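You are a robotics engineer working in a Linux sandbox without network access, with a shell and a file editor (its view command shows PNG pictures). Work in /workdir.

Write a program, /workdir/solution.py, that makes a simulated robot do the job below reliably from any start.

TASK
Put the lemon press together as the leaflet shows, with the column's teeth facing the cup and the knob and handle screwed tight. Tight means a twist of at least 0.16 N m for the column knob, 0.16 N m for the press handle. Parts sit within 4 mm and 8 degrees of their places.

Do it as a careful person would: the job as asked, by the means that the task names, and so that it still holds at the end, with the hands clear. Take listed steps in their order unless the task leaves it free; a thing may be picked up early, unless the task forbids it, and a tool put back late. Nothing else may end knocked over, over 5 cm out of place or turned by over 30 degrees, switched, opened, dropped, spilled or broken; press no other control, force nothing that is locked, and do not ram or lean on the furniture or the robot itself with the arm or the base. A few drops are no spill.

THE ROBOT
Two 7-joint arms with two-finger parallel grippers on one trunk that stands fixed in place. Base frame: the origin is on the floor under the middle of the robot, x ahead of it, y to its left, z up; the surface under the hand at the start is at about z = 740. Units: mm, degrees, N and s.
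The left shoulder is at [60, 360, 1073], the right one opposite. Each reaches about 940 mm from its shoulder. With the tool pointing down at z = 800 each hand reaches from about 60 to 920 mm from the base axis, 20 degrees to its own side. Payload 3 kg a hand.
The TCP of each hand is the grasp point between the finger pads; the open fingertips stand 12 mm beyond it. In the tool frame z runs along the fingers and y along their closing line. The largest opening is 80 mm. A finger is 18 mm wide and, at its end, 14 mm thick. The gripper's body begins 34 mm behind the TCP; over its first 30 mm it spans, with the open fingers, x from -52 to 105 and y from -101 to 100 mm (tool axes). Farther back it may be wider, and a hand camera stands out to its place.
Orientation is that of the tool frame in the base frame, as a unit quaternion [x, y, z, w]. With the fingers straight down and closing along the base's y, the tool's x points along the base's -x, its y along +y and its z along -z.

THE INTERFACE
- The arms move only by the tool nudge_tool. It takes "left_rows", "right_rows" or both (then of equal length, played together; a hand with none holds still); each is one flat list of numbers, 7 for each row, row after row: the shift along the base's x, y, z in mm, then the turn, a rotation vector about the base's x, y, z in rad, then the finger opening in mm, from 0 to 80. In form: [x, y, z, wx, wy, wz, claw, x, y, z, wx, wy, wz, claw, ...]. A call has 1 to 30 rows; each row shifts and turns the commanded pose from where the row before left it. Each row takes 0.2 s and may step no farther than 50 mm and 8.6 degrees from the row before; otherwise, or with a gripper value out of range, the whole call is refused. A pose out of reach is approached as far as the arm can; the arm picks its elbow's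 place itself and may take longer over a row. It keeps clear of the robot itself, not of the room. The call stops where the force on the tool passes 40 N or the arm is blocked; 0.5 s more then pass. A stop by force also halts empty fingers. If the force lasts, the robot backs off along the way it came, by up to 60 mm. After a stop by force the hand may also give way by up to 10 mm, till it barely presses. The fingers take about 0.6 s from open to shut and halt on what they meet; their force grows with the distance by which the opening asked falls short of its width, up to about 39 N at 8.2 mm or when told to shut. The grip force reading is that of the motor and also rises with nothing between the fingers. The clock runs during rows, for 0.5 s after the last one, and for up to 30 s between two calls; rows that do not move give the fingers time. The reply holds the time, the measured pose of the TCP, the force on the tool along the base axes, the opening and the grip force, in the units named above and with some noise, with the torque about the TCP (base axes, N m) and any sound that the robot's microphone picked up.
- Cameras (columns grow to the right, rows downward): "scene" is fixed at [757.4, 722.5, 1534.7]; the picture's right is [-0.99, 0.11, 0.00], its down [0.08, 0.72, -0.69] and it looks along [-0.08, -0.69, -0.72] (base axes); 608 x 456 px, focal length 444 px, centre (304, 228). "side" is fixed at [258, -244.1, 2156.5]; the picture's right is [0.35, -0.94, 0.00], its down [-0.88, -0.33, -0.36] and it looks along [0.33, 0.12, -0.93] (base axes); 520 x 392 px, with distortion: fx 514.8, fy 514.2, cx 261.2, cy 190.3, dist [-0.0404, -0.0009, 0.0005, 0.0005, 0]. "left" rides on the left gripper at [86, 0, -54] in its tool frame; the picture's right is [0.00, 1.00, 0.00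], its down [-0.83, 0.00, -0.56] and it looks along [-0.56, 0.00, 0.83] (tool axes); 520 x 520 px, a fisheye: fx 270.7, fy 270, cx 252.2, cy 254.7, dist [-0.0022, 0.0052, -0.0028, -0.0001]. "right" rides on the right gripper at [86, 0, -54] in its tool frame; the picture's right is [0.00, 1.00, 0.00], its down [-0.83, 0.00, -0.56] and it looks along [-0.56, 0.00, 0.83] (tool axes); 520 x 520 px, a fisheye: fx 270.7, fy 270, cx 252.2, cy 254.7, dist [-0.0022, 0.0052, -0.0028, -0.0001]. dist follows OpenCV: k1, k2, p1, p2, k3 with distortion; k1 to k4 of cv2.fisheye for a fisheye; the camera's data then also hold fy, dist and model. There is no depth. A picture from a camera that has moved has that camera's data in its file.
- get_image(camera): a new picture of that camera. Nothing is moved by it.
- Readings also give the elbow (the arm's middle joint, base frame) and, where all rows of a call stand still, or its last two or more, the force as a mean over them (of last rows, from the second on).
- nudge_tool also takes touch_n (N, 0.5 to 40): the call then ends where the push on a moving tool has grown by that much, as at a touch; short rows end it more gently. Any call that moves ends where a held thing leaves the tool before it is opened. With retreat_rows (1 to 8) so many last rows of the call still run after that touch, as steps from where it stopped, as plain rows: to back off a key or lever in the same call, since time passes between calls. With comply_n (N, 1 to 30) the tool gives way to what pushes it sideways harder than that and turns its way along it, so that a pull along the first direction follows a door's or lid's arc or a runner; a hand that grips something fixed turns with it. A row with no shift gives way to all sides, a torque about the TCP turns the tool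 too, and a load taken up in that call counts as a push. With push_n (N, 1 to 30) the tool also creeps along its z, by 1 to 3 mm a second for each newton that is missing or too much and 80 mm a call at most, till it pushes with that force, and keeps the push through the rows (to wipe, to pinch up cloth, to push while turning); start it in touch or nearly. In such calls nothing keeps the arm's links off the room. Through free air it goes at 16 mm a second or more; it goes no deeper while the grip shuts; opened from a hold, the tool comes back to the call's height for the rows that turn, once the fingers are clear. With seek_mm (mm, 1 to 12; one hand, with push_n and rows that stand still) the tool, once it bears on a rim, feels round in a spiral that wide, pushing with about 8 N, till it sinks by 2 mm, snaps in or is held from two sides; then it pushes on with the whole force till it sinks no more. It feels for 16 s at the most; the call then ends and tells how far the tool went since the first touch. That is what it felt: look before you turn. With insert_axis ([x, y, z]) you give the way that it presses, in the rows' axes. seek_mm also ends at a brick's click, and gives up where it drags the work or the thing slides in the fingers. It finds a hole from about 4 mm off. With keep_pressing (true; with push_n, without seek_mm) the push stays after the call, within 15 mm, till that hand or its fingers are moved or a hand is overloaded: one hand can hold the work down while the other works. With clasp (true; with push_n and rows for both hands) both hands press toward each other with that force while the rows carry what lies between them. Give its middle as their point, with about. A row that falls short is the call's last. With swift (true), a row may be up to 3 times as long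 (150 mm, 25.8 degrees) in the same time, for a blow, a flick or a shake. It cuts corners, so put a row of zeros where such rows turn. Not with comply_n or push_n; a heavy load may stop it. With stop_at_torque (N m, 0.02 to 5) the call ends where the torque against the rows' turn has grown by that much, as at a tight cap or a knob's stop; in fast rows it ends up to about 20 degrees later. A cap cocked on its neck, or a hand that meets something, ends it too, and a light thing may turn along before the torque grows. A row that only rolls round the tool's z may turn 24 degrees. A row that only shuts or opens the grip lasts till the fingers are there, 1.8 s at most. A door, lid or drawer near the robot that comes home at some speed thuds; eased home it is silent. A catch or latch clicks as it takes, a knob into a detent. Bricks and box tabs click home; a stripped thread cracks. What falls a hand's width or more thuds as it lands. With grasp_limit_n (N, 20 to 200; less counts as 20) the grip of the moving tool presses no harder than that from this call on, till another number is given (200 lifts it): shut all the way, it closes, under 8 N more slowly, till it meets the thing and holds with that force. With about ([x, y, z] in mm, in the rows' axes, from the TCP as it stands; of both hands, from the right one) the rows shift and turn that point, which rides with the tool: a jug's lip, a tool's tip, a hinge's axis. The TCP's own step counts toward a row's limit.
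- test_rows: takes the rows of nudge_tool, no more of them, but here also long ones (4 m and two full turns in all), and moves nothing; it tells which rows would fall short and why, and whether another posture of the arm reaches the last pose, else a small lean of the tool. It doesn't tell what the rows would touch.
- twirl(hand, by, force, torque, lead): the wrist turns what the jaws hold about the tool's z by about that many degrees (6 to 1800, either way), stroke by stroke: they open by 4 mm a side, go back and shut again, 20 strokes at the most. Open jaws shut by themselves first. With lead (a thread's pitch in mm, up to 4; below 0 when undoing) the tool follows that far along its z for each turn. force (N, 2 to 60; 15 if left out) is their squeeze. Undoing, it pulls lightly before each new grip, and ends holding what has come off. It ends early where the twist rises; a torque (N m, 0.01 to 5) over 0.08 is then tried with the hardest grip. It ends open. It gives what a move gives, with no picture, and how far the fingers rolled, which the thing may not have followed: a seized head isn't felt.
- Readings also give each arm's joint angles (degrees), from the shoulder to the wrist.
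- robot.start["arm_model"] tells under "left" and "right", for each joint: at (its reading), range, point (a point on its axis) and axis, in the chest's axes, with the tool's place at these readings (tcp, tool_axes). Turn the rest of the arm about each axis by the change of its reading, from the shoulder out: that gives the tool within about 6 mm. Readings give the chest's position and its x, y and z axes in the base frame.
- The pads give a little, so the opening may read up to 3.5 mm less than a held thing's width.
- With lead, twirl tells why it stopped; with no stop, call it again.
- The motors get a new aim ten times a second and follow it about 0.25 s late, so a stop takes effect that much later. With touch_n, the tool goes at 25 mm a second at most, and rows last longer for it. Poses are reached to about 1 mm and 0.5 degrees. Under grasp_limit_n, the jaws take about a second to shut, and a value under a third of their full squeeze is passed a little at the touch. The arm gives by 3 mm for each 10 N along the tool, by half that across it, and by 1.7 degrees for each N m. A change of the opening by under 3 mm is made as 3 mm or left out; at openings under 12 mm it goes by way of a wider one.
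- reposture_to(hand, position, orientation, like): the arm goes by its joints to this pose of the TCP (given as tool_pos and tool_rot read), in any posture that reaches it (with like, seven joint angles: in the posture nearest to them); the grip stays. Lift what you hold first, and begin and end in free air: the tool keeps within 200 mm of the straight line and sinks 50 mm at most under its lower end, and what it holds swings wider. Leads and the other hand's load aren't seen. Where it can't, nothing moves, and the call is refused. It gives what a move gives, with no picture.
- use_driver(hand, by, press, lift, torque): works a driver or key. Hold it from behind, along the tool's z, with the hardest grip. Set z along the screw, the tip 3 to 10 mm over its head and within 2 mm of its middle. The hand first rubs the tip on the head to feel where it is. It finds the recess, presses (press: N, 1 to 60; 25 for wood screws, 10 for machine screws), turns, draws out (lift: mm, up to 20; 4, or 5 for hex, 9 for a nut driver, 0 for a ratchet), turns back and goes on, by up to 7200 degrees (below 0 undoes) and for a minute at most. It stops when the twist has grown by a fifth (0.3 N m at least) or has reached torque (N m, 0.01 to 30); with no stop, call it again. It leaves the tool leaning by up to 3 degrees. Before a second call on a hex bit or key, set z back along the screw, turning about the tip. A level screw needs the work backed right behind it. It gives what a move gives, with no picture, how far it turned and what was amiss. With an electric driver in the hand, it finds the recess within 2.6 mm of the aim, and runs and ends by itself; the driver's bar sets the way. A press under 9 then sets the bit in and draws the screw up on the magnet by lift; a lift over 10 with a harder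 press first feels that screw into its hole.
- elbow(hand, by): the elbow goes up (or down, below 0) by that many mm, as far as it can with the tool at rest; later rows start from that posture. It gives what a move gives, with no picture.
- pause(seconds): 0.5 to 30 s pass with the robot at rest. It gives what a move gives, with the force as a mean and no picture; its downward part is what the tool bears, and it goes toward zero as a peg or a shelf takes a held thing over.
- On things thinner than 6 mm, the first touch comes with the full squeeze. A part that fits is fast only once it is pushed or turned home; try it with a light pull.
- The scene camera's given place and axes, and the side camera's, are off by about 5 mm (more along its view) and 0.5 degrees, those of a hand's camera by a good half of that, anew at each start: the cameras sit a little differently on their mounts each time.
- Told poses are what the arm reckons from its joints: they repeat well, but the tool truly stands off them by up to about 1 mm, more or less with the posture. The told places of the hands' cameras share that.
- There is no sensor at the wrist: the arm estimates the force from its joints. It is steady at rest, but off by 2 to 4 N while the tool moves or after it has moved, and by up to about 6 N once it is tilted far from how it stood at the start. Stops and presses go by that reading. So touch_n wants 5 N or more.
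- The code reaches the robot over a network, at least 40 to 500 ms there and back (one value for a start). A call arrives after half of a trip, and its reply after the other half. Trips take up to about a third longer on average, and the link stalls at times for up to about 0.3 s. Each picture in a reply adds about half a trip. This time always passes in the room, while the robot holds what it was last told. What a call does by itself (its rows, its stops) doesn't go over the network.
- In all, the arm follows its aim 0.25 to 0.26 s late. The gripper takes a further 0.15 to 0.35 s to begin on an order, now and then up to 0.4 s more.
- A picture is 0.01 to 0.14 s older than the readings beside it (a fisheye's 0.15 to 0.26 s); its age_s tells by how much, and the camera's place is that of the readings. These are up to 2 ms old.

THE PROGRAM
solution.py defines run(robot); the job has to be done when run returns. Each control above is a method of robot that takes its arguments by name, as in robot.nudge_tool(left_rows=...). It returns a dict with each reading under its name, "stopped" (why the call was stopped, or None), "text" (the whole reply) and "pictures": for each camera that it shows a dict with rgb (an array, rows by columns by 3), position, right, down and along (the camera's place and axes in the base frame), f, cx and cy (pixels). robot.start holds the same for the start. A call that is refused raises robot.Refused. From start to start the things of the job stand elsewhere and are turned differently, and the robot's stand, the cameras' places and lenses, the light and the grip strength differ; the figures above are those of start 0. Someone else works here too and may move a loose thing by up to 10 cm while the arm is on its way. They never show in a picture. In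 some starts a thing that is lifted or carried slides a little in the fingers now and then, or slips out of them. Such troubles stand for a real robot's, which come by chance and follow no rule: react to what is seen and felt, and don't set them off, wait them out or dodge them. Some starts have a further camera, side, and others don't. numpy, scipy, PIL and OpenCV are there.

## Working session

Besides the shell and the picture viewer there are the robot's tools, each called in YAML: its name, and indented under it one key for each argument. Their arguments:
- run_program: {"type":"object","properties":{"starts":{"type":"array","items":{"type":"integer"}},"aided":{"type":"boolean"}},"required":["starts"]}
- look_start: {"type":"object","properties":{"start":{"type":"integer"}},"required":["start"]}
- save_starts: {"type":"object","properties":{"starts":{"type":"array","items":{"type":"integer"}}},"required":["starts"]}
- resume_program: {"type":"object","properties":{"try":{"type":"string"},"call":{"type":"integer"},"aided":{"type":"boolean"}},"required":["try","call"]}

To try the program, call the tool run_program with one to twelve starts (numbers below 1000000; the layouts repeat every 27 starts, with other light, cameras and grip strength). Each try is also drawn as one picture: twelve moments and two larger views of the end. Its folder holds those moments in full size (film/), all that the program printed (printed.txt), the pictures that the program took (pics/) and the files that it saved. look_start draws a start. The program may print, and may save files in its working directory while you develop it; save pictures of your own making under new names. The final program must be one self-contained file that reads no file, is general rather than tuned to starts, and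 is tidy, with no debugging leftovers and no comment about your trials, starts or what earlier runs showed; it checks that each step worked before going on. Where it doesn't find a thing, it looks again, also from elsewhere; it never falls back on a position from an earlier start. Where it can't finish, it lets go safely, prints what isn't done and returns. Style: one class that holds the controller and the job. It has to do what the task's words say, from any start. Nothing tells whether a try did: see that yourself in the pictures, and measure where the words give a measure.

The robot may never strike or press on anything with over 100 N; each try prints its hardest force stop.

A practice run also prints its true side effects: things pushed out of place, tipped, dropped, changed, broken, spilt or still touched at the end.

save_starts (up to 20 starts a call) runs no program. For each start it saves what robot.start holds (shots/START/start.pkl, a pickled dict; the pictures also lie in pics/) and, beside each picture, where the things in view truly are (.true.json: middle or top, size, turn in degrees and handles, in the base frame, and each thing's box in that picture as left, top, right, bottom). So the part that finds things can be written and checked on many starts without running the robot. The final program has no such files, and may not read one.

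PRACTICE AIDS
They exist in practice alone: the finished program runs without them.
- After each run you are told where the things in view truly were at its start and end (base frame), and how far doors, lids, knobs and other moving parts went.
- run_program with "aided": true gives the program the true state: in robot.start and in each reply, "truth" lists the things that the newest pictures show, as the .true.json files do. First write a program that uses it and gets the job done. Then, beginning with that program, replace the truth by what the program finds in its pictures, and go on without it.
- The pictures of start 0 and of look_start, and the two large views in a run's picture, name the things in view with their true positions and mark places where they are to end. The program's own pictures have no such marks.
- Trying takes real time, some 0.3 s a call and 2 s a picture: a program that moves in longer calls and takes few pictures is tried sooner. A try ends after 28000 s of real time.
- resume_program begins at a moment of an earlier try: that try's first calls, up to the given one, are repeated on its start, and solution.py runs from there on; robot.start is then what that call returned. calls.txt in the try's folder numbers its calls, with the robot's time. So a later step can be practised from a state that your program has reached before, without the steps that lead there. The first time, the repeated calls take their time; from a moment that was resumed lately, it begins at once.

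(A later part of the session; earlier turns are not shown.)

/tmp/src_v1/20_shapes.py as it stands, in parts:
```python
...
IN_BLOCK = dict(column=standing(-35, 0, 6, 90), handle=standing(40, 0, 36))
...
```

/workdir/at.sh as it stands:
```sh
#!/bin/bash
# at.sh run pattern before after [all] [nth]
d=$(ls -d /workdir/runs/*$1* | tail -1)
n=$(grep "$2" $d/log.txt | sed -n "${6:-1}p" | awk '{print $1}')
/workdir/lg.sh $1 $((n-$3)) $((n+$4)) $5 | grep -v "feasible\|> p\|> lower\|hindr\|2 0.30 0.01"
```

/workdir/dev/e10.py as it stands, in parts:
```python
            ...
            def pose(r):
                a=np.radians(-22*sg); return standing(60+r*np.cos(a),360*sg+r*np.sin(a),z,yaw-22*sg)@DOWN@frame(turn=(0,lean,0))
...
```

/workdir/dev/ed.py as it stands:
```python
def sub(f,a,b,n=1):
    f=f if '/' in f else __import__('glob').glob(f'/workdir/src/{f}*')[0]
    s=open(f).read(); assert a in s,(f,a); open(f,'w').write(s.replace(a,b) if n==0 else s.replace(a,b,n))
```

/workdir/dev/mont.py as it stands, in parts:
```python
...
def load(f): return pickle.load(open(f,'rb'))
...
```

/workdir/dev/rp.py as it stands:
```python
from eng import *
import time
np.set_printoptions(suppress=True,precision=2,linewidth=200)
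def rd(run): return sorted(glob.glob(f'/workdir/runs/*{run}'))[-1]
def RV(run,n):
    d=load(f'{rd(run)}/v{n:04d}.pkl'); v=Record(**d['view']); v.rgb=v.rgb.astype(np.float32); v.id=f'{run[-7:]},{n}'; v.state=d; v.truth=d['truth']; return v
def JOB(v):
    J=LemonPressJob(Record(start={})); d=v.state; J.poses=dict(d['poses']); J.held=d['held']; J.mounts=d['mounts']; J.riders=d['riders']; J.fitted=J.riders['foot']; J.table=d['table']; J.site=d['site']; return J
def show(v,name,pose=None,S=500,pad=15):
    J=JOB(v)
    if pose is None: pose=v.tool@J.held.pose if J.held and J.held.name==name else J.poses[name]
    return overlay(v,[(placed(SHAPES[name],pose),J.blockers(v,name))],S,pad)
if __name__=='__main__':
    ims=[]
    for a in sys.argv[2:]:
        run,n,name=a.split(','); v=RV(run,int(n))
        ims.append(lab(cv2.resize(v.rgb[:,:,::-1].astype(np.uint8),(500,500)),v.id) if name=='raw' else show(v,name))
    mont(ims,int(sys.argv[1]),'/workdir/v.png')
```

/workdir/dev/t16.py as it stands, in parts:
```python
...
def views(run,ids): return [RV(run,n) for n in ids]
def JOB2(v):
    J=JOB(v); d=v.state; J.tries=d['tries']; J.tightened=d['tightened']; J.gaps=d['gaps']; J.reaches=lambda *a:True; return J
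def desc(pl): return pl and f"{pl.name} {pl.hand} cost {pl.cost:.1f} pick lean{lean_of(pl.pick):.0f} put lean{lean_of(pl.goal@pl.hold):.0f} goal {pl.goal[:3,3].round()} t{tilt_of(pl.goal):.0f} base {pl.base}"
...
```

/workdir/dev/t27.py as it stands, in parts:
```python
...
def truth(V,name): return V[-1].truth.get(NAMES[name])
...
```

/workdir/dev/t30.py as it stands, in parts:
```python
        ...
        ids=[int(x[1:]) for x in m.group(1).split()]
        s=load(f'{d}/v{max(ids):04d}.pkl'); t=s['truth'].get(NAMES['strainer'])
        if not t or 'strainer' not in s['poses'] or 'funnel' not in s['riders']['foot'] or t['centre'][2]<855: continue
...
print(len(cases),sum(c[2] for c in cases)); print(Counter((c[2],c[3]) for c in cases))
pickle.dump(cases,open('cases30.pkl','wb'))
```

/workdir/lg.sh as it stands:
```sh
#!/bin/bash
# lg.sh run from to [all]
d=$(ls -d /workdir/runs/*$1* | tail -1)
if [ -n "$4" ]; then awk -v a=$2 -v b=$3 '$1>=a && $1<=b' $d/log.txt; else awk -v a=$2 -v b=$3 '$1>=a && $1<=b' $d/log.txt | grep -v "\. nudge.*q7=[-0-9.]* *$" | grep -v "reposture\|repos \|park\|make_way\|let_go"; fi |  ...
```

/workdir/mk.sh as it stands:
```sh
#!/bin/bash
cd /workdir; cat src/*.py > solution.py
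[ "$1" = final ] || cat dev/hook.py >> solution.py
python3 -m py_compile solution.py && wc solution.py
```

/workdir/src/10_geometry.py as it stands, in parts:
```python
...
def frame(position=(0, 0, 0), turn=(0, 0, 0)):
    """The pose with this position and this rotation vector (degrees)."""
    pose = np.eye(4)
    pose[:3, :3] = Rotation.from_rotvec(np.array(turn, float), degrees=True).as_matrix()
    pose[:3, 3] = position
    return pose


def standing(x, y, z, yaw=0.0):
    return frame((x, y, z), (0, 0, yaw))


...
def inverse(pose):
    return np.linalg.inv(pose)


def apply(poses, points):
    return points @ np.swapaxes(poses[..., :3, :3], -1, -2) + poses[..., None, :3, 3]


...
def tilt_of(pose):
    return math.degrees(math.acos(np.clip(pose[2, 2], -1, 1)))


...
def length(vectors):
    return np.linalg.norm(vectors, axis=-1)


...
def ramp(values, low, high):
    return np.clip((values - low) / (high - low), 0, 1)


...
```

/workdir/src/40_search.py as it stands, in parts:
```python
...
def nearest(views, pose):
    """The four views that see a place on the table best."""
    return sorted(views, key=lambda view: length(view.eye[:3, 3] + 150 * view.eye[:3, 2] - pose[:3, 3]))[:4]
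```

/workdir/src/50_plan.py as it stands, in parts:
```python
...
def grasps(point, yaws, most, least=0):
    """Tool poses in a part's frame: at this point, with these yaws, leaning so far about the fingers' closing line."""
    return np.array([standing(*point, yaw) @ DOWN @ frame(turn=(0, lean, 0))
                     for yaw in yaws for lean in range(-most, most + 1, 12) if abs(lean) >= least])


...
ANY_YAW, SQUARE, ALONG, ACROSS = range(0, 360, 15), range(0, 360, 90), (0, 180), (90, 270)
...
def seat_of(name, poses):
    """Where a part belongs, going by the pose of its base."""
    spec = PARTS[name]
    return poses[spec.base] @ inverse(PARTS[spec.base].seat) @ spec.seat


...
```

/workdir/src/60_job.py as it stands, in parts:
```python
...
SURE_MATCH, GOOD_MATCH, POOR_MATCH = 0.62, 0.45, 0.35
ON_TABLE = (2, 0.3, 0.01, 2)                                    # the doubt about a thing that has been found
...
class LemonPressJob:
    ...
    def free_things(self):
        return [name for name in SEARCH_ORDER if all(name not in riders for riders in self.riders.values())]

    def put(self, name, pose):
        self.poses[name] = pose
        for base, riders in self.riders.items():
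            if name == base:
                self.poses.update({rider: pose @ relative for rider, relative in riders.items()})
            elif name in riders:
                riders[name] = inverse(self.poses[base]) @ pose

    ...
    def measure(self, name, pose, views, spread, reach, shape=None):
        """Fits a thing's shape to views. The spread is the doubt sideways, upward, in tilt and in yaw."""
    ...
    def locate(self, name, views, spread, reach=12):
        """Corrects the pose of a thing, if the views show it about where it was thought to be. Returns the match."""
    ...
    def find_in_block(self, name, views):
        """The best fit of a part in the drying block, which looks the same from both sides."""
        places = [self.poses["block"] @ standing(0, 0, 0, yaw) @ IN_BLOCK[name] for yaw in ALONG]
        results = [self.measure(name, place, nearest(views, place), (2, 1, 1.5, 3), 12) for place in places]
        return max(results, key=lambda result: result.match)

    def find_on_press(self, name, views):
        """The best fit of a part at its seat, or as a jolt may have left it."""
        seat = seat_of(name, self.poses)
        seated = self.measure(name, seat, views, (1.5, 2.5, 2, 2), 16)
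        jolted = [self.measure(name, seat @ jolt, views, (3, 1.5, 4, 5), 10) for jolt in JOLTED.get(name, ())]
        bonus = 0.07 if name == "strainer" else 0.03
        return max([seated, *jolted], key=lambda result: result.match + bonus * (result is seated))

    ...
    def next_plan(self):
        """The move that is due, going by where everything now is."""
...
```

```bash
cd /workdir/dev && export OMP_NUM_THREADS=1 && cat > t31.py <<'E'
from rp import *
import pickle
cases=pickle.load(open('cases30.pkl','rb')); k=int(sys.argv[1])
cases=[c for c in cases if c[2] or c[3]>=7]
out=[]
for run,ids,off,n,t in cases[k::2]:
    V=[RV(run,i) for i in ids]; J=JOB(max(V,key=lambda v:int(v.id.split(',')[1])))
    r=J.find_on_press('funnel',V)
    if r.match>=GOOD_MATCH: J.put('funnel',r.pose)
    om=J.measure; log=[]; J.measure=lambda *a:(log.append(om(*a)),log[-1])[1]
    J.find_on_press('strainer',V); seat=seat_of('strainer',J.poses)
    out.append((run,ids,off,n,t,seat,[(r.match,r.seen,inverse(seat)@r.pose) for r in log]))
    pickle.dump(out,open(f'res31_{k}.pkl','wb'))
E
(python3 t31.py 0 >/tmp/a0 2>&1 &) ; (python3 t31.py 1 >/tmp/a1 2>&1 &) ; ./../at.sh 040_start57 "search handle" 12 2 | tail -40 | cut -c1-170
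```

```text
 653 1451.4 fit m0.65 s0.49 d[-1.2 -0.2 0. ] r[-0. 0. 0.2]
 653 1451.4 fit m0.55 s0.40 d[ 0.1 0.2 -0.2] r[ 0. -0. -0.1]
 653 1451.4 fit m0.64 s0.94 d[-0.6 -0.3 -0.1] r[ 0. -0. 0.]
 653 1451.4 find_in_block handle [v629 v631 v633 v635 v639 v641 v643 v645] = m0.26 s0.68(830.9,275.5,776.0 y-67.8 t0.4) 
 653 1451.4 find_on_press handle [v647 v649 v635 v651] = m0.27 s0.31(711.3,-15.8,934.1 y-84.5 t2.6) 
 653 1451.4 search handle [arr arr] [v629 v631 v633 v635 v639 v641 v643 v645] = None cpu43
```

```bash
cd /workdir/dev && export OMP_NUM_THREADS=1 && python3 - <<'E'
from ed import sub
sub('50','grasps((0, -30, 37), ACROSS, 48)','grasps((0, -36, 37), ACROSS, 48)')
sub('60','''        self.doubted = set()  ''','''        self.failures = []                                      # the plans that went wrong
        self.doubted = set()  ''')
sub('60','''        """The first of the plans that the robot's own reckoning agrees with. Many tries call for another way."""
        if plans and self.tries[plans[0].name] > 2:
            plans = plans[7 * (self.tries[plans[0].name] - 2):] or plans
''','''        """The first of the plans that the robot's own reckoning agrees with."""
''')
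sub('60','''            puts = goals[:, None] @ holds
''','''            for failure in self.failures:                       # a hold like one that failed costs more
                if (failure.name, failure.hand) == (name, hand):
                    cost = cost + 3 * ramp(np.sum(holds[:, :3, :3] * failure.hold[:3, :3], (1, 2)), 2.4, 3)
            puts = goals[:, None] @ holds
''')
sub('60','''                unsure = True
                if not self.held:''','''                self.failures.append(plan)
                unsure = True
                if not self.held:''')
sub('60','''                if name in self.poses and self.locate(name, nearest(views, self.poses[name]), ON_TABLE, 6) < GOOD_MATCH:
''','''                if name in self.poses and self.locate(name, nearest(views, self.poses[name]), NUDGED, 18) < GOOD_MATCH:
''')
sub('60','''PROBES = ''','''NUDGED = (6, 0.3, 0.01, 4)                                      # the same, if it may have been touched since
PROBES = ''')
sub('60','''        """The best fit of a part in the drying block, which looks the same from both sides."""
        places = [self.poses["block"] @ standing(0, 0, 0, yaw) @ IN_BLOCK[name] for yaw in ALONG]
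        results = [self.measure(name, place, nearest(views, place), (2, 1, 1.5, 3), 12) for place in places]
        return max(results, key=lambda result: result.match)
''','''        """The best fit of a part that stands or leans in the drying block, which looks the same from both sides."""
        leans = [np.eye(4)] + [frame(turn=turn) for turn in itertools.product((-8, 0, 8), (-8, 0, 8), [0]) if any(turn)]
        places = [self.poses["block"] @ standing(0, 0, 0, yaw) @ IN_BLOCK[name] @ lean for yaw in ALONG for lean in leans]
        results = [self.measure(name, place, nearest(views, place), (2, 1, 2.5, 3), 14) for place in places]
        return max(results, key=lambda result: result.match - tilt_of(result.pose) / 200)
''')
E
cd .. && ./mk.sh && cd dev && cat t16.py | head -20 && cat > t32.py <<'E'
from t16 import *
V=views('040_start57',[629,631,633,635,639,641,643,645]); J=JOB2(V[-1])
for n in J.free_things():
    if n in J.poses:
        p=J.poses[n]; m=J.locate(n,nearest(V,p),NUDGED,18); print(n,round(m,2),(J.poses[n]-p)[:3,3].round(1))
t0=time.time(); r=J.find_in_block('handle',V); print(r.match,r.pose[:3,3],tilt_of(r.pose),V[-1].truth[NAMES['handle']],time.time()-t0)
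J.put('handle',r.pose); print(J.locate('handle',nearest(V,r.pose),ON_TABLE,4), desc(J.next_plan()))
E
python3 t32.py
```

```text
 1594 10023 85096 solution.py
from rp import *
import sys
def views(run,ids): return [RV(run,n) for n in ids]
def JOB2(v):
    J=JOB(v); d=v.state; J.tries=d['tries']; J.tightened=d['tightened']; J.gaps=d['gaps']; J.reaches=lambda *a:True; return J
def desc(pl): return pl and f"{pl.name} {pl.hand} cost {pl.cost:.1f} pick lean{lean_of(pl.pick):.0f} put lean{lean_of(pl.goal@pl.hold):.0f} goal {pl.goal[:3,3].round()} t{tilt_of(pl.goal):.0f} base {pl.base}"
if __name__=='__main__':
    run,name=sys.argv[1:3]; V=views(run,list(map(int,sys.argv[3:]))); J=JOB2(V[-1]); J.poses.pop(name,None)
    vol=tone_volume(V[:8]),tone_volume(V[:8],J.table); om=J.measure; log=[]; J.measure=lambda *a:(log.append(om(*a)),log[-1])[1]
    t0=time.time(); J.search(name,vol,V); print(f'{time.time()-t0:.0f}s',V[-1].truth[NAMES[name]])
    for r in sorted(log,key=lambda r:-r.match)[:6]: print(f'{r.match:.2f}',apply(r.pose,CLOUDS[name]).mean(0).round(),r.pose[:3,2].round(2))
    if name in J.poses:
        mont([overlay(v,[(placed(SHAPES[name],J.poses[name]),J.blockers(v,name))],350) for v in nearest(V,J.poses[name])],4,'/workdir/v.png')
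        t0=time.time(); print(desc(J.next_plan()),f'{time.time()-t0:.0f}s')
leaflet 0.67 [-0.5  3.   0.2]
foot 0.56 [-0.4  0.4 -0.1]
block 0.84 [  4.4 -11.3   0. ]
0.8529657848921266 [835.19 262.92 777.39] 11.455438403978262 {'name': 'press handle', 'centre': [843.0, 254.0, 834.0], 'size': [26.0, 26.0, 115.0], 'yaw': -66.0, 'tilt': 12, 'foot_top_z': [774.0, 894.0]} 5.858712434768677
0.8553125572346032 handle left cost 2.0 pick lean13 put lean24 goal [705. 250. 740.] t0 base None
```

```bash
cd /workdir/dev && sleep 420; cat /tmp/a0 /tmp/a1; pgrep -f t31.py; cat > t33.py <<'E'
from rp import *
import pickle
R=[c for k in (0,1) for c in pickle.load(open(f'res31_{k}.pkl','rb'))]
for run,ids,off,n,t,seat,log in sorted(R,key=lambda c:(c[2],c[0])):
    s=log[0]; f=lambda r:f"m{r[0]:.2f} s{r[1]:.2f} c{length(apply(r[2],np.array([[0,0,18.]]))[0]-[0,0,18]):.0f} xy{length(r[2][:2,3]):.0f} z{r[2][2,3]:.0f} t{tilt_of(r[2]):.0f}"
    far=sorted([r for r in log[1:] if tilt_of(r[2])>7 or length(r[2][:3,3])>4],key=lambda r:-r[0])
    if off or far[0][0]>s[0]-0.03: print(run[:3],run[-2:],ids[0],n,'OFF' if off else '   ',t['tilt'],t['centre'][2],'|',f(s),'|',' ; '.join(f(r) for r in far[:2]))
print(len(R))
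E
python3 t33.py
```

```text
10041
10043
031 27 387 7     2 867.0 | m0.62 s0.38 c2 xy1 z1 t1 | m0.64 s0.50 c5 xy4 z5 t9 ; m0.64 s0.49 c5 xy4 z5 t9
031 27 449 7     2 867.0 | m0.62 s0.38 c2 xy1 z1 t0 | m0.64 s0.44 c3 xy5 z3 t13 ; m0.64 s0.51 c5 xy5 z5 t10
031 27 511 7     2 867.0 | m0.63 s0.37 c2 xy1 z1 t1 | m0.66 s0.45 c3 xy5 z3 t12 ; m0.65 s0.48 c5 xy4 z5 t9
031 27 573 7     2 867.0 | m0.62 s0.37 c2 xy1 z1 t1 | m0.66 s0.52 c6 xy5 z6 t9 ; m0.65 s0.49 c5 xy4 z5 t9
031 27 635 7     2 867.0 | m0.63 s0.37 c2 xy1 z1 t1 | m0.62 s0.47 c5 xy5 z5 t10 ; m0.62 s0.48 c5 xy5 z5 t10
031 27 418 7     2 867.0 | m0.63 s0.38 c2 xy1 z1 t1 | m0.65 s0.50 c5 xy4 z5 t9 ; m0.65 s0.51 c5 xy4 z5 t9
031 27 480 7     2 867.0 | m0.62 s0.37 c2 xy2 z1 t1 | m0.64 s0.49 c5 xy5 z5 t10 ; m0.63 s0.50 c6 xy5 z5 t9
031 27 542 7     2 867.0 | m0.67 s0.37 c2 xy1 z1 t1 | m0.67 s0.52 c6 xy5 z6 t9 ; m0.67 s0.53 c6 xy5 z6 t9
031 27 604 7     2 867.0 | m0.64 s0.37 c1 xy1 z1 t0 | m0.63 s0.48 c5 xy5 z5 t11 ; m0.62 s0.47 c5 xy5 z5 t11
036 27 514 7     2 867.0 | m0.65 s0.38 c2 xy1 z2 t1 | m0.64 s0.48 c6 xy5 z6 t9 ; m0.63 s0.49 c5 xy5 z5 t9
036 31 1558 8     0 869.0 | m0.68 s0.38 c2 xy1 z1 t2 | m0.65 s0.42 c4 xy4 z4 t9 ; m0.64 s0.39 c4 xy4 z4 t11
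036 38 697 8     1 868.0 | m0.63 s0.32 c2 xy2 z1 t0 | m0.63 s0.35 c3 xy5 z3 t13 ; m0.63 s0.38 c4 xy5 z4 t12
031 31 610 8 OFF 20 873.0 | m0.49 s0.34 c3 xy2 z2 t1 | m0.66 s0.48 c7 xy6 z8 t16 ; m0.65 s0.48 c7 xy6 z8 t16
031 31 498 7 OFF 21 873.0 | m0.53 s0.30 c5 xy4 z-1 t2 | m0.75 s0.36 c7 xy7 z8 t19 ; m0.75 s0.37 c7 xy7 z8 t19
036 31 504 7 OFF 2 877.0 | m0.46 s0.14 c7 xy3 z-7 t1 | m0.77 s0.59 c31 xy29 z13 t1 ; m0.61 s0.58 c31 xy27 z13 t3
036 31 1108 7 OFF 24 873.0 | m0.53 s0.30 c4 xy4 z-2 t1 | m0.71 s0.45 c8 xy9 z9 t26 ; m0.62 s0.46 c7 xy10 z9 t29
036 31 756 6 OFF 14 873.0 | m0.56 s0.16 c3 xy1 z-3 t0 | m0.72 s0.46 c8 xy6 z8 t16 ; m0.65 s0.46 c7 xy6 z7 t11
036 31 1605 8 OFF 32 873.0 | m0.31 s0.30 c3 xy3 z-1 t0 | m0.40 s0.63 c29 xy27 z11 t1 ; m0.39 s0.62 c33 xy31 z11 t2
26
```

```bash
cd /workdir/dev && while pgrep -f t31.py >/dev/null; do sleep 5; done; python3 t33.py | grep -v "^031 27"; python3 - <<'E'
import pickle
R=[c for k in (0,1) for c in pickle.load(open(f'/workdir/dev/res31_{k}.pkl','rb'))]
print(sorted(round(c[6][0][0],2) for c in R if not c[2]))
E
```

```text
036 27 514 7     2 867.0 | m0.65 s0.38 c2 xy1 z2 t1 | m0.64 s0.48 c6 xy5 z6 t9 ; m0.63 s0.49 c5 xy5 z5 t9
036 31 1558 8     0 869.0 | m0.68 s0.38 c2 xy1 z1 t2 | m0.65 s0.42 c4 xy4 z4 t9 ; m0.64 s0.39 c4 xy4 z4 t11
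036 38 697 8     1 868.0 | m0.63 s0.32 c2 xy2 z1 t0 | m0.63 s0.35 c3 xy5 z3 t13 ; m0.63 s0.38 c4 xy5 z4 t12
039 44 704 8     2 867.0 | m0.61 s0.25 c2 xy1 z2 t0 | m0.63 s0.27 c6 xy3 z6 t14 ; m0.59 s0.25 c5 xy3 z5 t14
039 51 687 8     2 867.0 | m0.62 s0.30 c2 xy1 z2 t0 | m0.62 s0.31 c3 xy5 z4 t13 ; m0.61 s0.29 c6 xy4 z5 t10
040 53 984 8     2 867.0 | m0.60 s0.27 c5 xy3 z4 t1 | m0.68 s0.45 c8 xy4 z8 t6 ; m0.68 s0.39 c6 xy4 z6 t9
040 59 594 7     2 867.0 | m0.63 s0.21 c2 xy2 z2 t0 | m0.62 s0.22 c3 xy5 z3 t12 ; m0.61 s0.29 c5 xy5 z5 t10
040 59 819 8     1 867.0 | m0.56 s0.25 c4 xy2 z3 t0 | m0.67 s0.43 c10 xy6 z10 t6 ; m0.66 s0.39 c7 xy6 z7 t9
040 59 1335 8     1 868.0 | m0.57 s0.22 c2 xy2 z0 t1 | m0.65 s0.44 c12 xy5 z11 t3 ; m0.65 s0.44 c12 xy5 z11 t3
040 59 1864 8     1 868.0 | m0.63 s0.33 c2 xy1 z2 t0 | m0.66 s0.47 c12 xy6 z11 t2 ; m0.65 s0.46 c14 xy5 z13 t2
040 59 647 8     2 867.0 | m0.66 s0.27 c2 xy1 z1 t1 | m0.65 s0.36 c6 xy4 z6 t8 ; m0.65 s0.26 c6 xy3 z5 t13
031 31 610 8 OFF 20 873.0 | m0.49 s0.34 c3 xy2 z2 t1 | m0.66 s0.48 c7 xy6 z8 t16 ; m0.65 s0.48 c7 xy6 z8 t16
031 31 498 7 OFF 21 873.0 | m0.53 s0.30 c5 xy4 z-1 t2 | m0.75 s0.36 c7 xy7 z8 t19 ; m0.75 s0.37 c7 xy7 z8 t19
036 31 504 7 OFF 2 877.0 | m0.46 s0.14 c7 xy3 z-7 t1 | m0.77 s0.59 c31 xy29 z13 t1 ; m0.61 s0.58 c31 xy27 z13 t3
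036 31 1108 7 OFF 24 873.0 | m0.53 s0.30 c4 xy4 z-2 t1 | m0.71 s0.45 c8 xy9 z9 t26 ; m0.62 s0.46 c7 xy10 z9 t29
036 31 756 6 OFF 14 873.0 | m0.56 s0.16 c3 xy1 z-3 t0 | m0.72 s0.46 c8 xy6 z8 t16 ; m0.65 s0.46 c7 xy6 z7 t11
036 31 1605 8 OFF 32 873.0 | m0.31 s0.30 c3 xy3 z-1 t0 | m0.40 s0.63 c29 xy27 z11 t1 ; m0.39 s0.62 c33 xy31 z11 t2
51
[np.float64(0.56), np.float64(0.57), np.float64(0.59), np.float64(0.6), np.float64(0.61), np.float64(0.61), np.float64(0.62), np.float64(0.62), np.float64(0.62), np.float64(0.62), np.float64(0.62), np.float64(0.63), np.float64(0.63), np.float64(0.63), np.float64(0.63), np.float64(0.63), np.float64(0.63), np.float64(0.64), np.float64(0.64), np.float64(0.64), np.float64(0.65), np.float64(0.66), np.float64(0.66), np.float64(0.66), np.float64(0.67), np.float64(0.67), np.float64(0.68), np.float64(0.68), np.float64(0.68), np.float64(0.69), np.float64(0.69), np.float64(0.69), np.float64(0.69), np.float64(0.69), np.float64(0.69), np.float64(0.7), np.float64(0.7), np.float64(0.7), np.float64(0.7), np.float64(0.71), np.float64(0.72), np.float64(0.72), np.float64(0.72), np.float64(0.74), np.float64(0.74)]
```

```bash
cd /workdir/dev && export OMP_NUM_THREADS=1 && python3 - <<'E'
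from ed import sub
sub('60','''        bonus = 0.07 if name == "strainer" else 0.03
        return max''','''        bonus = 0.03
        if name == "strainer":                                  # it rests seated, well aslant or far out on the rim
            seated.pose, bonus = seat, 0.08
            jolted = [result for result in jolted
                      if tilt_of(inverse(seat) @ result.pose) > 12 or length((result.pose - seat)[:2, 3]) > 14]
        return max''')
E
cd .. && ./mk.sh; for p in "040_start53" "040_start52" "040_start54" "040_start56"; do echo == $p; grep "!!\|next_plan" runs/$p/log.txt | sed 's/  */ /g' | cut -c1-170; done
```

```text
 1598 10058 85387 solution.py
== 040_start53
 23 48.2 next_plan = <foot left cost 0.8 goal(656.0,66.0,740.0 y-160.0 t0.0) hold(0.0,0.0,55.0 y90.0 t12.0)> cpu37
 75 158.0 next_plan = <cup left cost 0.0 goal(633.7,127.3,753.3 y-25.3 t0.0) hold(0.0,0.0,40.0 y-60.0 t0.0)> 
 112 219.2 next_plan = <column left cost 1.0 goal(657.5,61.0,753.5 y-160.5 t0.3) hold(0.0,0.0,176.0 y0.0 t12.0)> 
 126 250.5 !! the column slipped out of the fingers
 155 312.8 next_plan = <column left cost 2.6 goal(705.0,475.0,740.0 y180.0 t0.0) hold(0.0,0.0,110.0 y180.0 t84.0)> 
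 169 365.7 !! the column slipped out of the fingers
 198 426.4 next_plan = <column left cost 5.8 goal(655.0,450.0,740.0 y-135.0 t0.0) hold(0.0,0.0,110.0 y90.0 t72.0)> 
 230 507.6 next_plan = <column left cost 0.6 goal(657.9,61.4,752.5 y-160.6 t0.3) hold(-0.0,0.0,176.0 y-0.0 t12.0)> 
 242 530.3 !! the column slipped out of the fingers
 271 592.8 next_plan = <column left cost 3.0 goal(657.5,61.6,752.1 y-160.5 t0.3) hold(-0.0,0.0,176.0 y90.0 t48.0)> 
 274 626.9 !! the column stands otherwise than was thought
 303 687.6 next_plan = <column left cost 0.6 goal(657.5,61.6,751.8 y-160.6 t0.3) hold(0.0,0.0,176.0 y0.0 t0.0)> 
 346 757.4 next_plan = <column left cost 0.9 goal(656.9,61.5,752.2 y109.2 t0.2) hold(0.0,-0.0,176.0 y-90.0 t12.0)> 
 384 824.3 next_plan = <column left cost 0.3 goal(657.4,61.2,752.4 y-160.6 t0.2) hold(0.0,0.0,176.0 y90.0 t0.0)> 
 420 886.9 next_plan = <arm left cost 1.1 goal(657.2,60.9,835.9 y-159.7 t0.1) hold(-41.0,-70.0,14.2 y90.0 t0.0)> 
 462 961.1 next_plan = <funnel right cost 4.8 goal(633.7,126.0,811.9 y-160.2 t2.3) hold(54.0,0.0,46.0 y0.0 t12.0)> 
 498 1030.7 next_plan = <strainer right cost 4.1 goal(633.8,130.1,849.5 y-9.7 t2.9) hold(0.0,0.0,24.0 y-0.0 t24.0)> 
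 535 1092.3 next_plan = <handle left cost 1.3 goal(705.0,300.0,740.0 y-90.0 t0.0) hold(0.0,-0.0,100.0 y45.0 t12.0)> cpu7
 550 1136.8 !! the handle slipped (drill)
 579 1198.7 next_plan = <spring left cost 10.1 goal(657.4,60.5,881.7 y-10.1 t0.1) hold(0.0,0.0,33.0 y-15.0 t24.0)> 
 591 1249.4 !! the spring slipped out of the fingers
 620 1309.9 next_plan = <spring left cost 9.1 goal(657.4,60.4,881.7 y-9.9 t0.1) hold(-0.0,0.0,33.0 y0.0 t24.0)> 
 660 1408.0 next_plan = <head right cost 2.7 goal(657.3,62.6,897.7 y-159.5 t0.7) hold(0.0,-30.0,37.0 y-90.0 t0.0)> 
 673 1459.7 !! the head slipped out of the fingers
 702 1523.0 next_plan = <head right cost 2.7 goal(657.0,62.8,897.6 y-159.4 t0.7) hold(0.0,-30.0,37.0 y-90.0 t0.0)> 
 742 1620.3 next_plan = <knob right cost 0.7 goal(656.6,64.5,950.0 y35.1 t0.9) hold(0.0,0.0,16.0 y120.0 t0.0)> 
 946 2045.5 next_plan = <handle left cost 4.1 goal(630.0,275.0,740.0 y-30.0 t0.0) hold(-2.3,-0.0,80.0 y180.0 t96.0)> cpu5
 961 2110.4 !! the handle slipped out of the fingers
 991 2177.1 next_plan = <knob right cost 3.0 goal(655.0,-75.0,740.0 y30.0 t0.0) hold(-0.0,-0.0,16.0 y30.0 t0.0)> cpu4
1026 2448.4 next_plan = <head right cost 5.1 goal(705.0,-200.0,740.0 y135.0 t0.0) hold(0.0,-30.0,37.0 y-90.0 t0.0)> 
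1055 2495.8 next_plan = <strainer left cost 6.4 goal(633.6,128.9,848.2 y-40.5 t1.3) hold(0.0,-0.0,24.0 y15.0 t24.0)> 
1099 2565.7 next_plan = <head right cost 2.9 goal(656.6,63.6,896.2 y-160.4 t1.0) hold(0.0,-30.0,37.0 y-90.0 t0.0)> 
1110 2586.4 !! the head slipped out of the fingers
1139 2642.6 next_plan = <head right cost 2.9 goal(657.0,63.8,896.0 y-159.7 t1.0) hold(0.0,-30.0,37.0 y-90.0 t0.0)> 
1177 2736.2 next_plan = <knob right cost 0.7 goal(656.4,64.0,949.0 y35.6 t1.0) hold(0.0,0.0,16.0 y105.0 t0.0)> 
1378 3141.1 next_plan = <handle left cost 0.1 goal(618.4,50.1,939.3 y-25.3 t2.3) hold(0.0,0.0,100.0 y30.0 t0.0)> 
== 040_start52
 23 41.5 next_plan = <foot right cost 1.5 goal(678.0,66.0,740.0 y-20.0 t0.0) hold(0.0,0.0,55.0 y90.0 t24.0)> cpu43
 50 110.1 next_plan = <cup left cost 0.0 goal(654.4,2.8,752.7 y-35.2 t0.5) hold(0.0,0.0,40.0 y-75.0 t0.0)> 
 101 176.3 next_plan = <column left cost 0.0 goal(678.8,68.6,753.2 y-20.1 t0.2) hold(0.0,0.0,176.0 y0.0 t0.0)> 
 118 204.0 !! the column slipped (drill)
 148 258.1 next_plan = <column left cost 6.9 goal(678.8,68.0,752.2 y-20.6 t0.2) hold(-2.6,-0.1,109.9 y180.0 t96.0)> 
 175 324.2 !! the foot is not where it was
 176 324.2 next_plan = <column left cost 4.0 goal(680.0,375.0,740.0 y0.0 t0.0) hold(-0.3,-0.0,108.2 y-179.7 t96.5)> 
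 194 353.4 !! the column is not where it was put
 221 400.9 next_plan = <column left cost 1.8 goal(679.2,68.4,751.9 y-20.6 t0.3) hold(0.0,-0.0,176.0 y180.0 t12.0)> 
 224 434.8 !! the column stands otherwise than was thought
 253 489.2 next_plan = <column left cost 3.1 goal(679.3,67.9,751.8 y-20.4 t0.3) hold(0.0,-0.0,176.0 y90.0 t24.0)> 
 261 506.2 !! the column slipped out of the fingers
 290 557.4 next_plan = <column left cost 3.5 goal(679.6,68.3,751.6 y-20.5 t0.3) hold(0.0,0.0,176.0 y90.0 t24.0)> 
 331 647.6 next_plan = <column left cost 4.4 goal(678.5,67.9,752.7 y-20.2 t0.5) hold(0.0,0.0,176.0 y90.0 t36.0)> 
 374 715.2 next_plan = <arm left cost 1.1 goal(678.4,68.1,835.3 y-20.8 t0.2) hold(35.5,-90.5,14.1 y-120.0 t0.0)> 
 414 776.5 next_plan = <funnel right cost 3.6 goal(654.6,3.0,811.9 y-20.6 t1.6) hold(54.0,0.0,46.0 y-0.0 t12.0)> 
 456 838.2 next_plan = <strainer right cost 3.4 goal(653.6,1.7,848.2 y10.2 t3.0) hold(0.0,0.0,24.0 y105.0 t12.0)> 
 491 891.6 next_plan = <spring left cost 6.2 goal(678.8,68.4,881.0 y39.6 t0.3) hold(0.0,0.0,33.0 y-135.0 t12.0)> 
 530 952.3 next_plan = <head right cost 2.9 goal(678.4,67.5,897.4 y-20.1 t0.5) hold(-0.0,-30.0,37.0 y90.0 t0.0)> 
 568 1035.0 next_plan = <knob right cost 1.2 goal(677.8,66.8,950.1 y114.7 t0.6) hold(0.0,0.0,16.0 y30.0 t0.0)> 
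 772 1409.7 next_plan = <handle left cost 0.1 goal(716.6,52.5,937.8 y-110.1 t1.8) hold(0.0,0.0,100.0 y120.0 t0.0)> 
 788 1472.2 !! the handle slipped (drill)
 817 1527.4 next_plan = <handle left cost 3.7 goal(630.0,200.0,740.0 y0.0 t0.0) hold(-2.1,-0.0,80.0 y180.0 t84.0)> cpu7
 846 1598.9 next_plan = <handle left cost 0.1 goal(716.4,52.0,937.5 y9.4 t1.8) hold(-0.0,-0.0,100.0 y-15.0 t0.0)> 
== 040_start54
 23 46.1 next_plan = <foot right cost 0.4 goal(700.0,-66.0,740.0 y-60.0 t0.0) hold(-0.0,0.0,55.0 y90.0 t0.0)> cpu39
 49 120.1 next_plan = <cup left cost 0.0 goal(639.1,-100.6,753.5 y-30.4 t0.5) hold(-0.0,0.0,40.0 y-150.0 t0.0)> 
 90 184.4 next_plan = <column left cost 2.9 goal(700.1,-66.1,753.1 y-60.7 t0.1) hold(0.0,0.0,176.0 y-0.0 t48.0)> 
 107 219.3 !! the column slipped (drill)
 136 278.8 next_plan = <column left cost 3.9 goal(700.0,-66.4,752.5 y-60.8 t0.1) hold(-4.2,0.1,109.8 y0.0 t72.0)> 
 202 400.5 !! the column does not go down
 203 400.5 next_plan = <column left cost 4.0 goal(705.0,250.0,740.0 y-45.0 t0.0) hold(-1.7,0.1,110.2 y1.4 t69.0)> 
 249 483.9 next_plan = <column left cost 1.3 goal(700.0,-66.6,752.1 y-61.0 t0.5) hold(-0.0,0.0,176.0 y90.0 t0.0)> 
 289 549.0 next_plan = <arm left cost 1.1 goal(699.9,-66.4,835.8 y-61.3 t0.2) hold(-39.6,-80.6,14.0 y-75.0 t0.0)> 
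 329 614.2 next_plan = <funnel right cost 3.5 goal(639.7,-100.2,812.0 y-60.8 t1.7) hold(54.0,-0.0,46.0 y180.0 t12.0)> 
 367 676.8 next_plan = <strainer right cost 5.4 goal(640.0,-100.5,849.5 y15.4 t2.4) hold(0.0,-0.0,24.0 y60.0 t24.0)> 
 407 741.2 next_plan = <spring left cost 6.0 goal(700.0,-66.1,881.5 y-45.9 t0.1) hold(0.0,0.0,33.0 y-135.0 t12.0)> 
 423 785.5 !! the spring slipped (drill)
 452 843.3 next_plan = <spring left cost 6.0 goal(699.7,-66.1,881.5 y-46.3 t0.1) hold(-0.0,-0.0,33.0 y-135.0 t12.0)> 
 490 936.1 next_plan = <head right cost 4.7 goal(699.2,-66.7,896.7 y-61.2 t0.2) hold(-0.0,-30.0,37.0 y-90.0 t0.0)> 
 528 1030.3 next_plan = <knob left cost 6.0 goal(699.1,-66.7,949.4 y14.2 t0.2) hold(0.0,0.0,16.0 y30.0 t0.0)> 
 725 1422.9 next_plan = <handle left cost 4.2 goal(630.0,75.0,740.0 y-150.0 t0.0) hold(0.0,0.0,100.0 y75.0 t48.0)> cpu4
 754 1494.8 next_plan = <handle right cost 0.1 goal(718.8,-102.6,939.5 y-165.3 t2.3) hold(0.0,0.0,100.0 y-60.0 t0.0)> 
== 040_start56
 23 41.8 next_plan = <spring left cost 12.6 goal(630.0,350.0,740.0 y30.0 t0.0) hold(0.0,0.0,33.0 y-135.0 t36.0)> cpu52
 53 113.5 next_plan = <foot left cost 0.1 goal(678.0,110.0,740.0 y-20.0 t0.0) hold(0.0,0.0,55.0 y-0.0 t0.0)> 
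 80 150.2 next_plan = <cup left cost 0.0 goal(654.2,45.1,752.5 y-35.0 t0.3) hold(0.0,0.0,40.0 y-75.0 t0.0)> 
 90 167.7 !! the fingers missed the cup
 113 213.3 next_plan = <cup left cost 0.1 goal(653.1,44.7,752.4 y-50.0 t0.3) hold(0.0,0.0,40.0 y-45.0 t0.0)> 
 155 290.9 next_plan = <column left cost 0.1 goal(677.5,110.7,752.9 y-20.0 t0.2) hold(0.0,-0.0,176.0 y-90.0 t0.0)> 
 174 323.2 !! the column slipped (drill)
 203 378.4 next_plan = <column left cost 5.1 goal(677.8,110.6,752.4 y-20.4 t0.2) hold(0.0,-4.9,109.7 y-90.0 t72.0)> 
 244 470.0 next_plan = <arm left cost 1.8 goal(677.6,110.5,835.3 y-20.8 t0.6) hold(35.5,-90.5,14.0 y-120.0 t0.0)> 
 281 527.0 next_plan = <funnel right cost 4.0 goal(653.9,45.6,811.2 y-20.3 t2.1) hold(54.0,0.0,46.0 y180.0 t12.0)> 
 319 587.0 next_plan = <strainer right cost 3.4 goal(654.3,44.1,849.1 y-4.4 t2.4) hold(0.0,0.0,24.0 y120.0 t12.0)> 
 356 644.8 next_plan = <spring left cost 6.0 goal(677.9,110.1,880.8 y9.2 t0.3) hold(-0.0,-0.0,33.0 y-105.0 t12.0)> 
 393 702.0 next_plan = <head right cost 3.0 goal(676.9,109.7,897.9 y-21.2 t0.4) hold(-0.0,-30.0,37.0 y90.0 t0.0)> 
 430 786.6 next_plan = <knob left cost 1.2 goal(677.6,109.3,950.5 y83.8 t0.4) hold(0.0,0.0,16.0 y-45.0 t0.0)> 
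 450 853.5 !! the knob slipped (drill)
 478 908.5 next_plan = None cpu6
```

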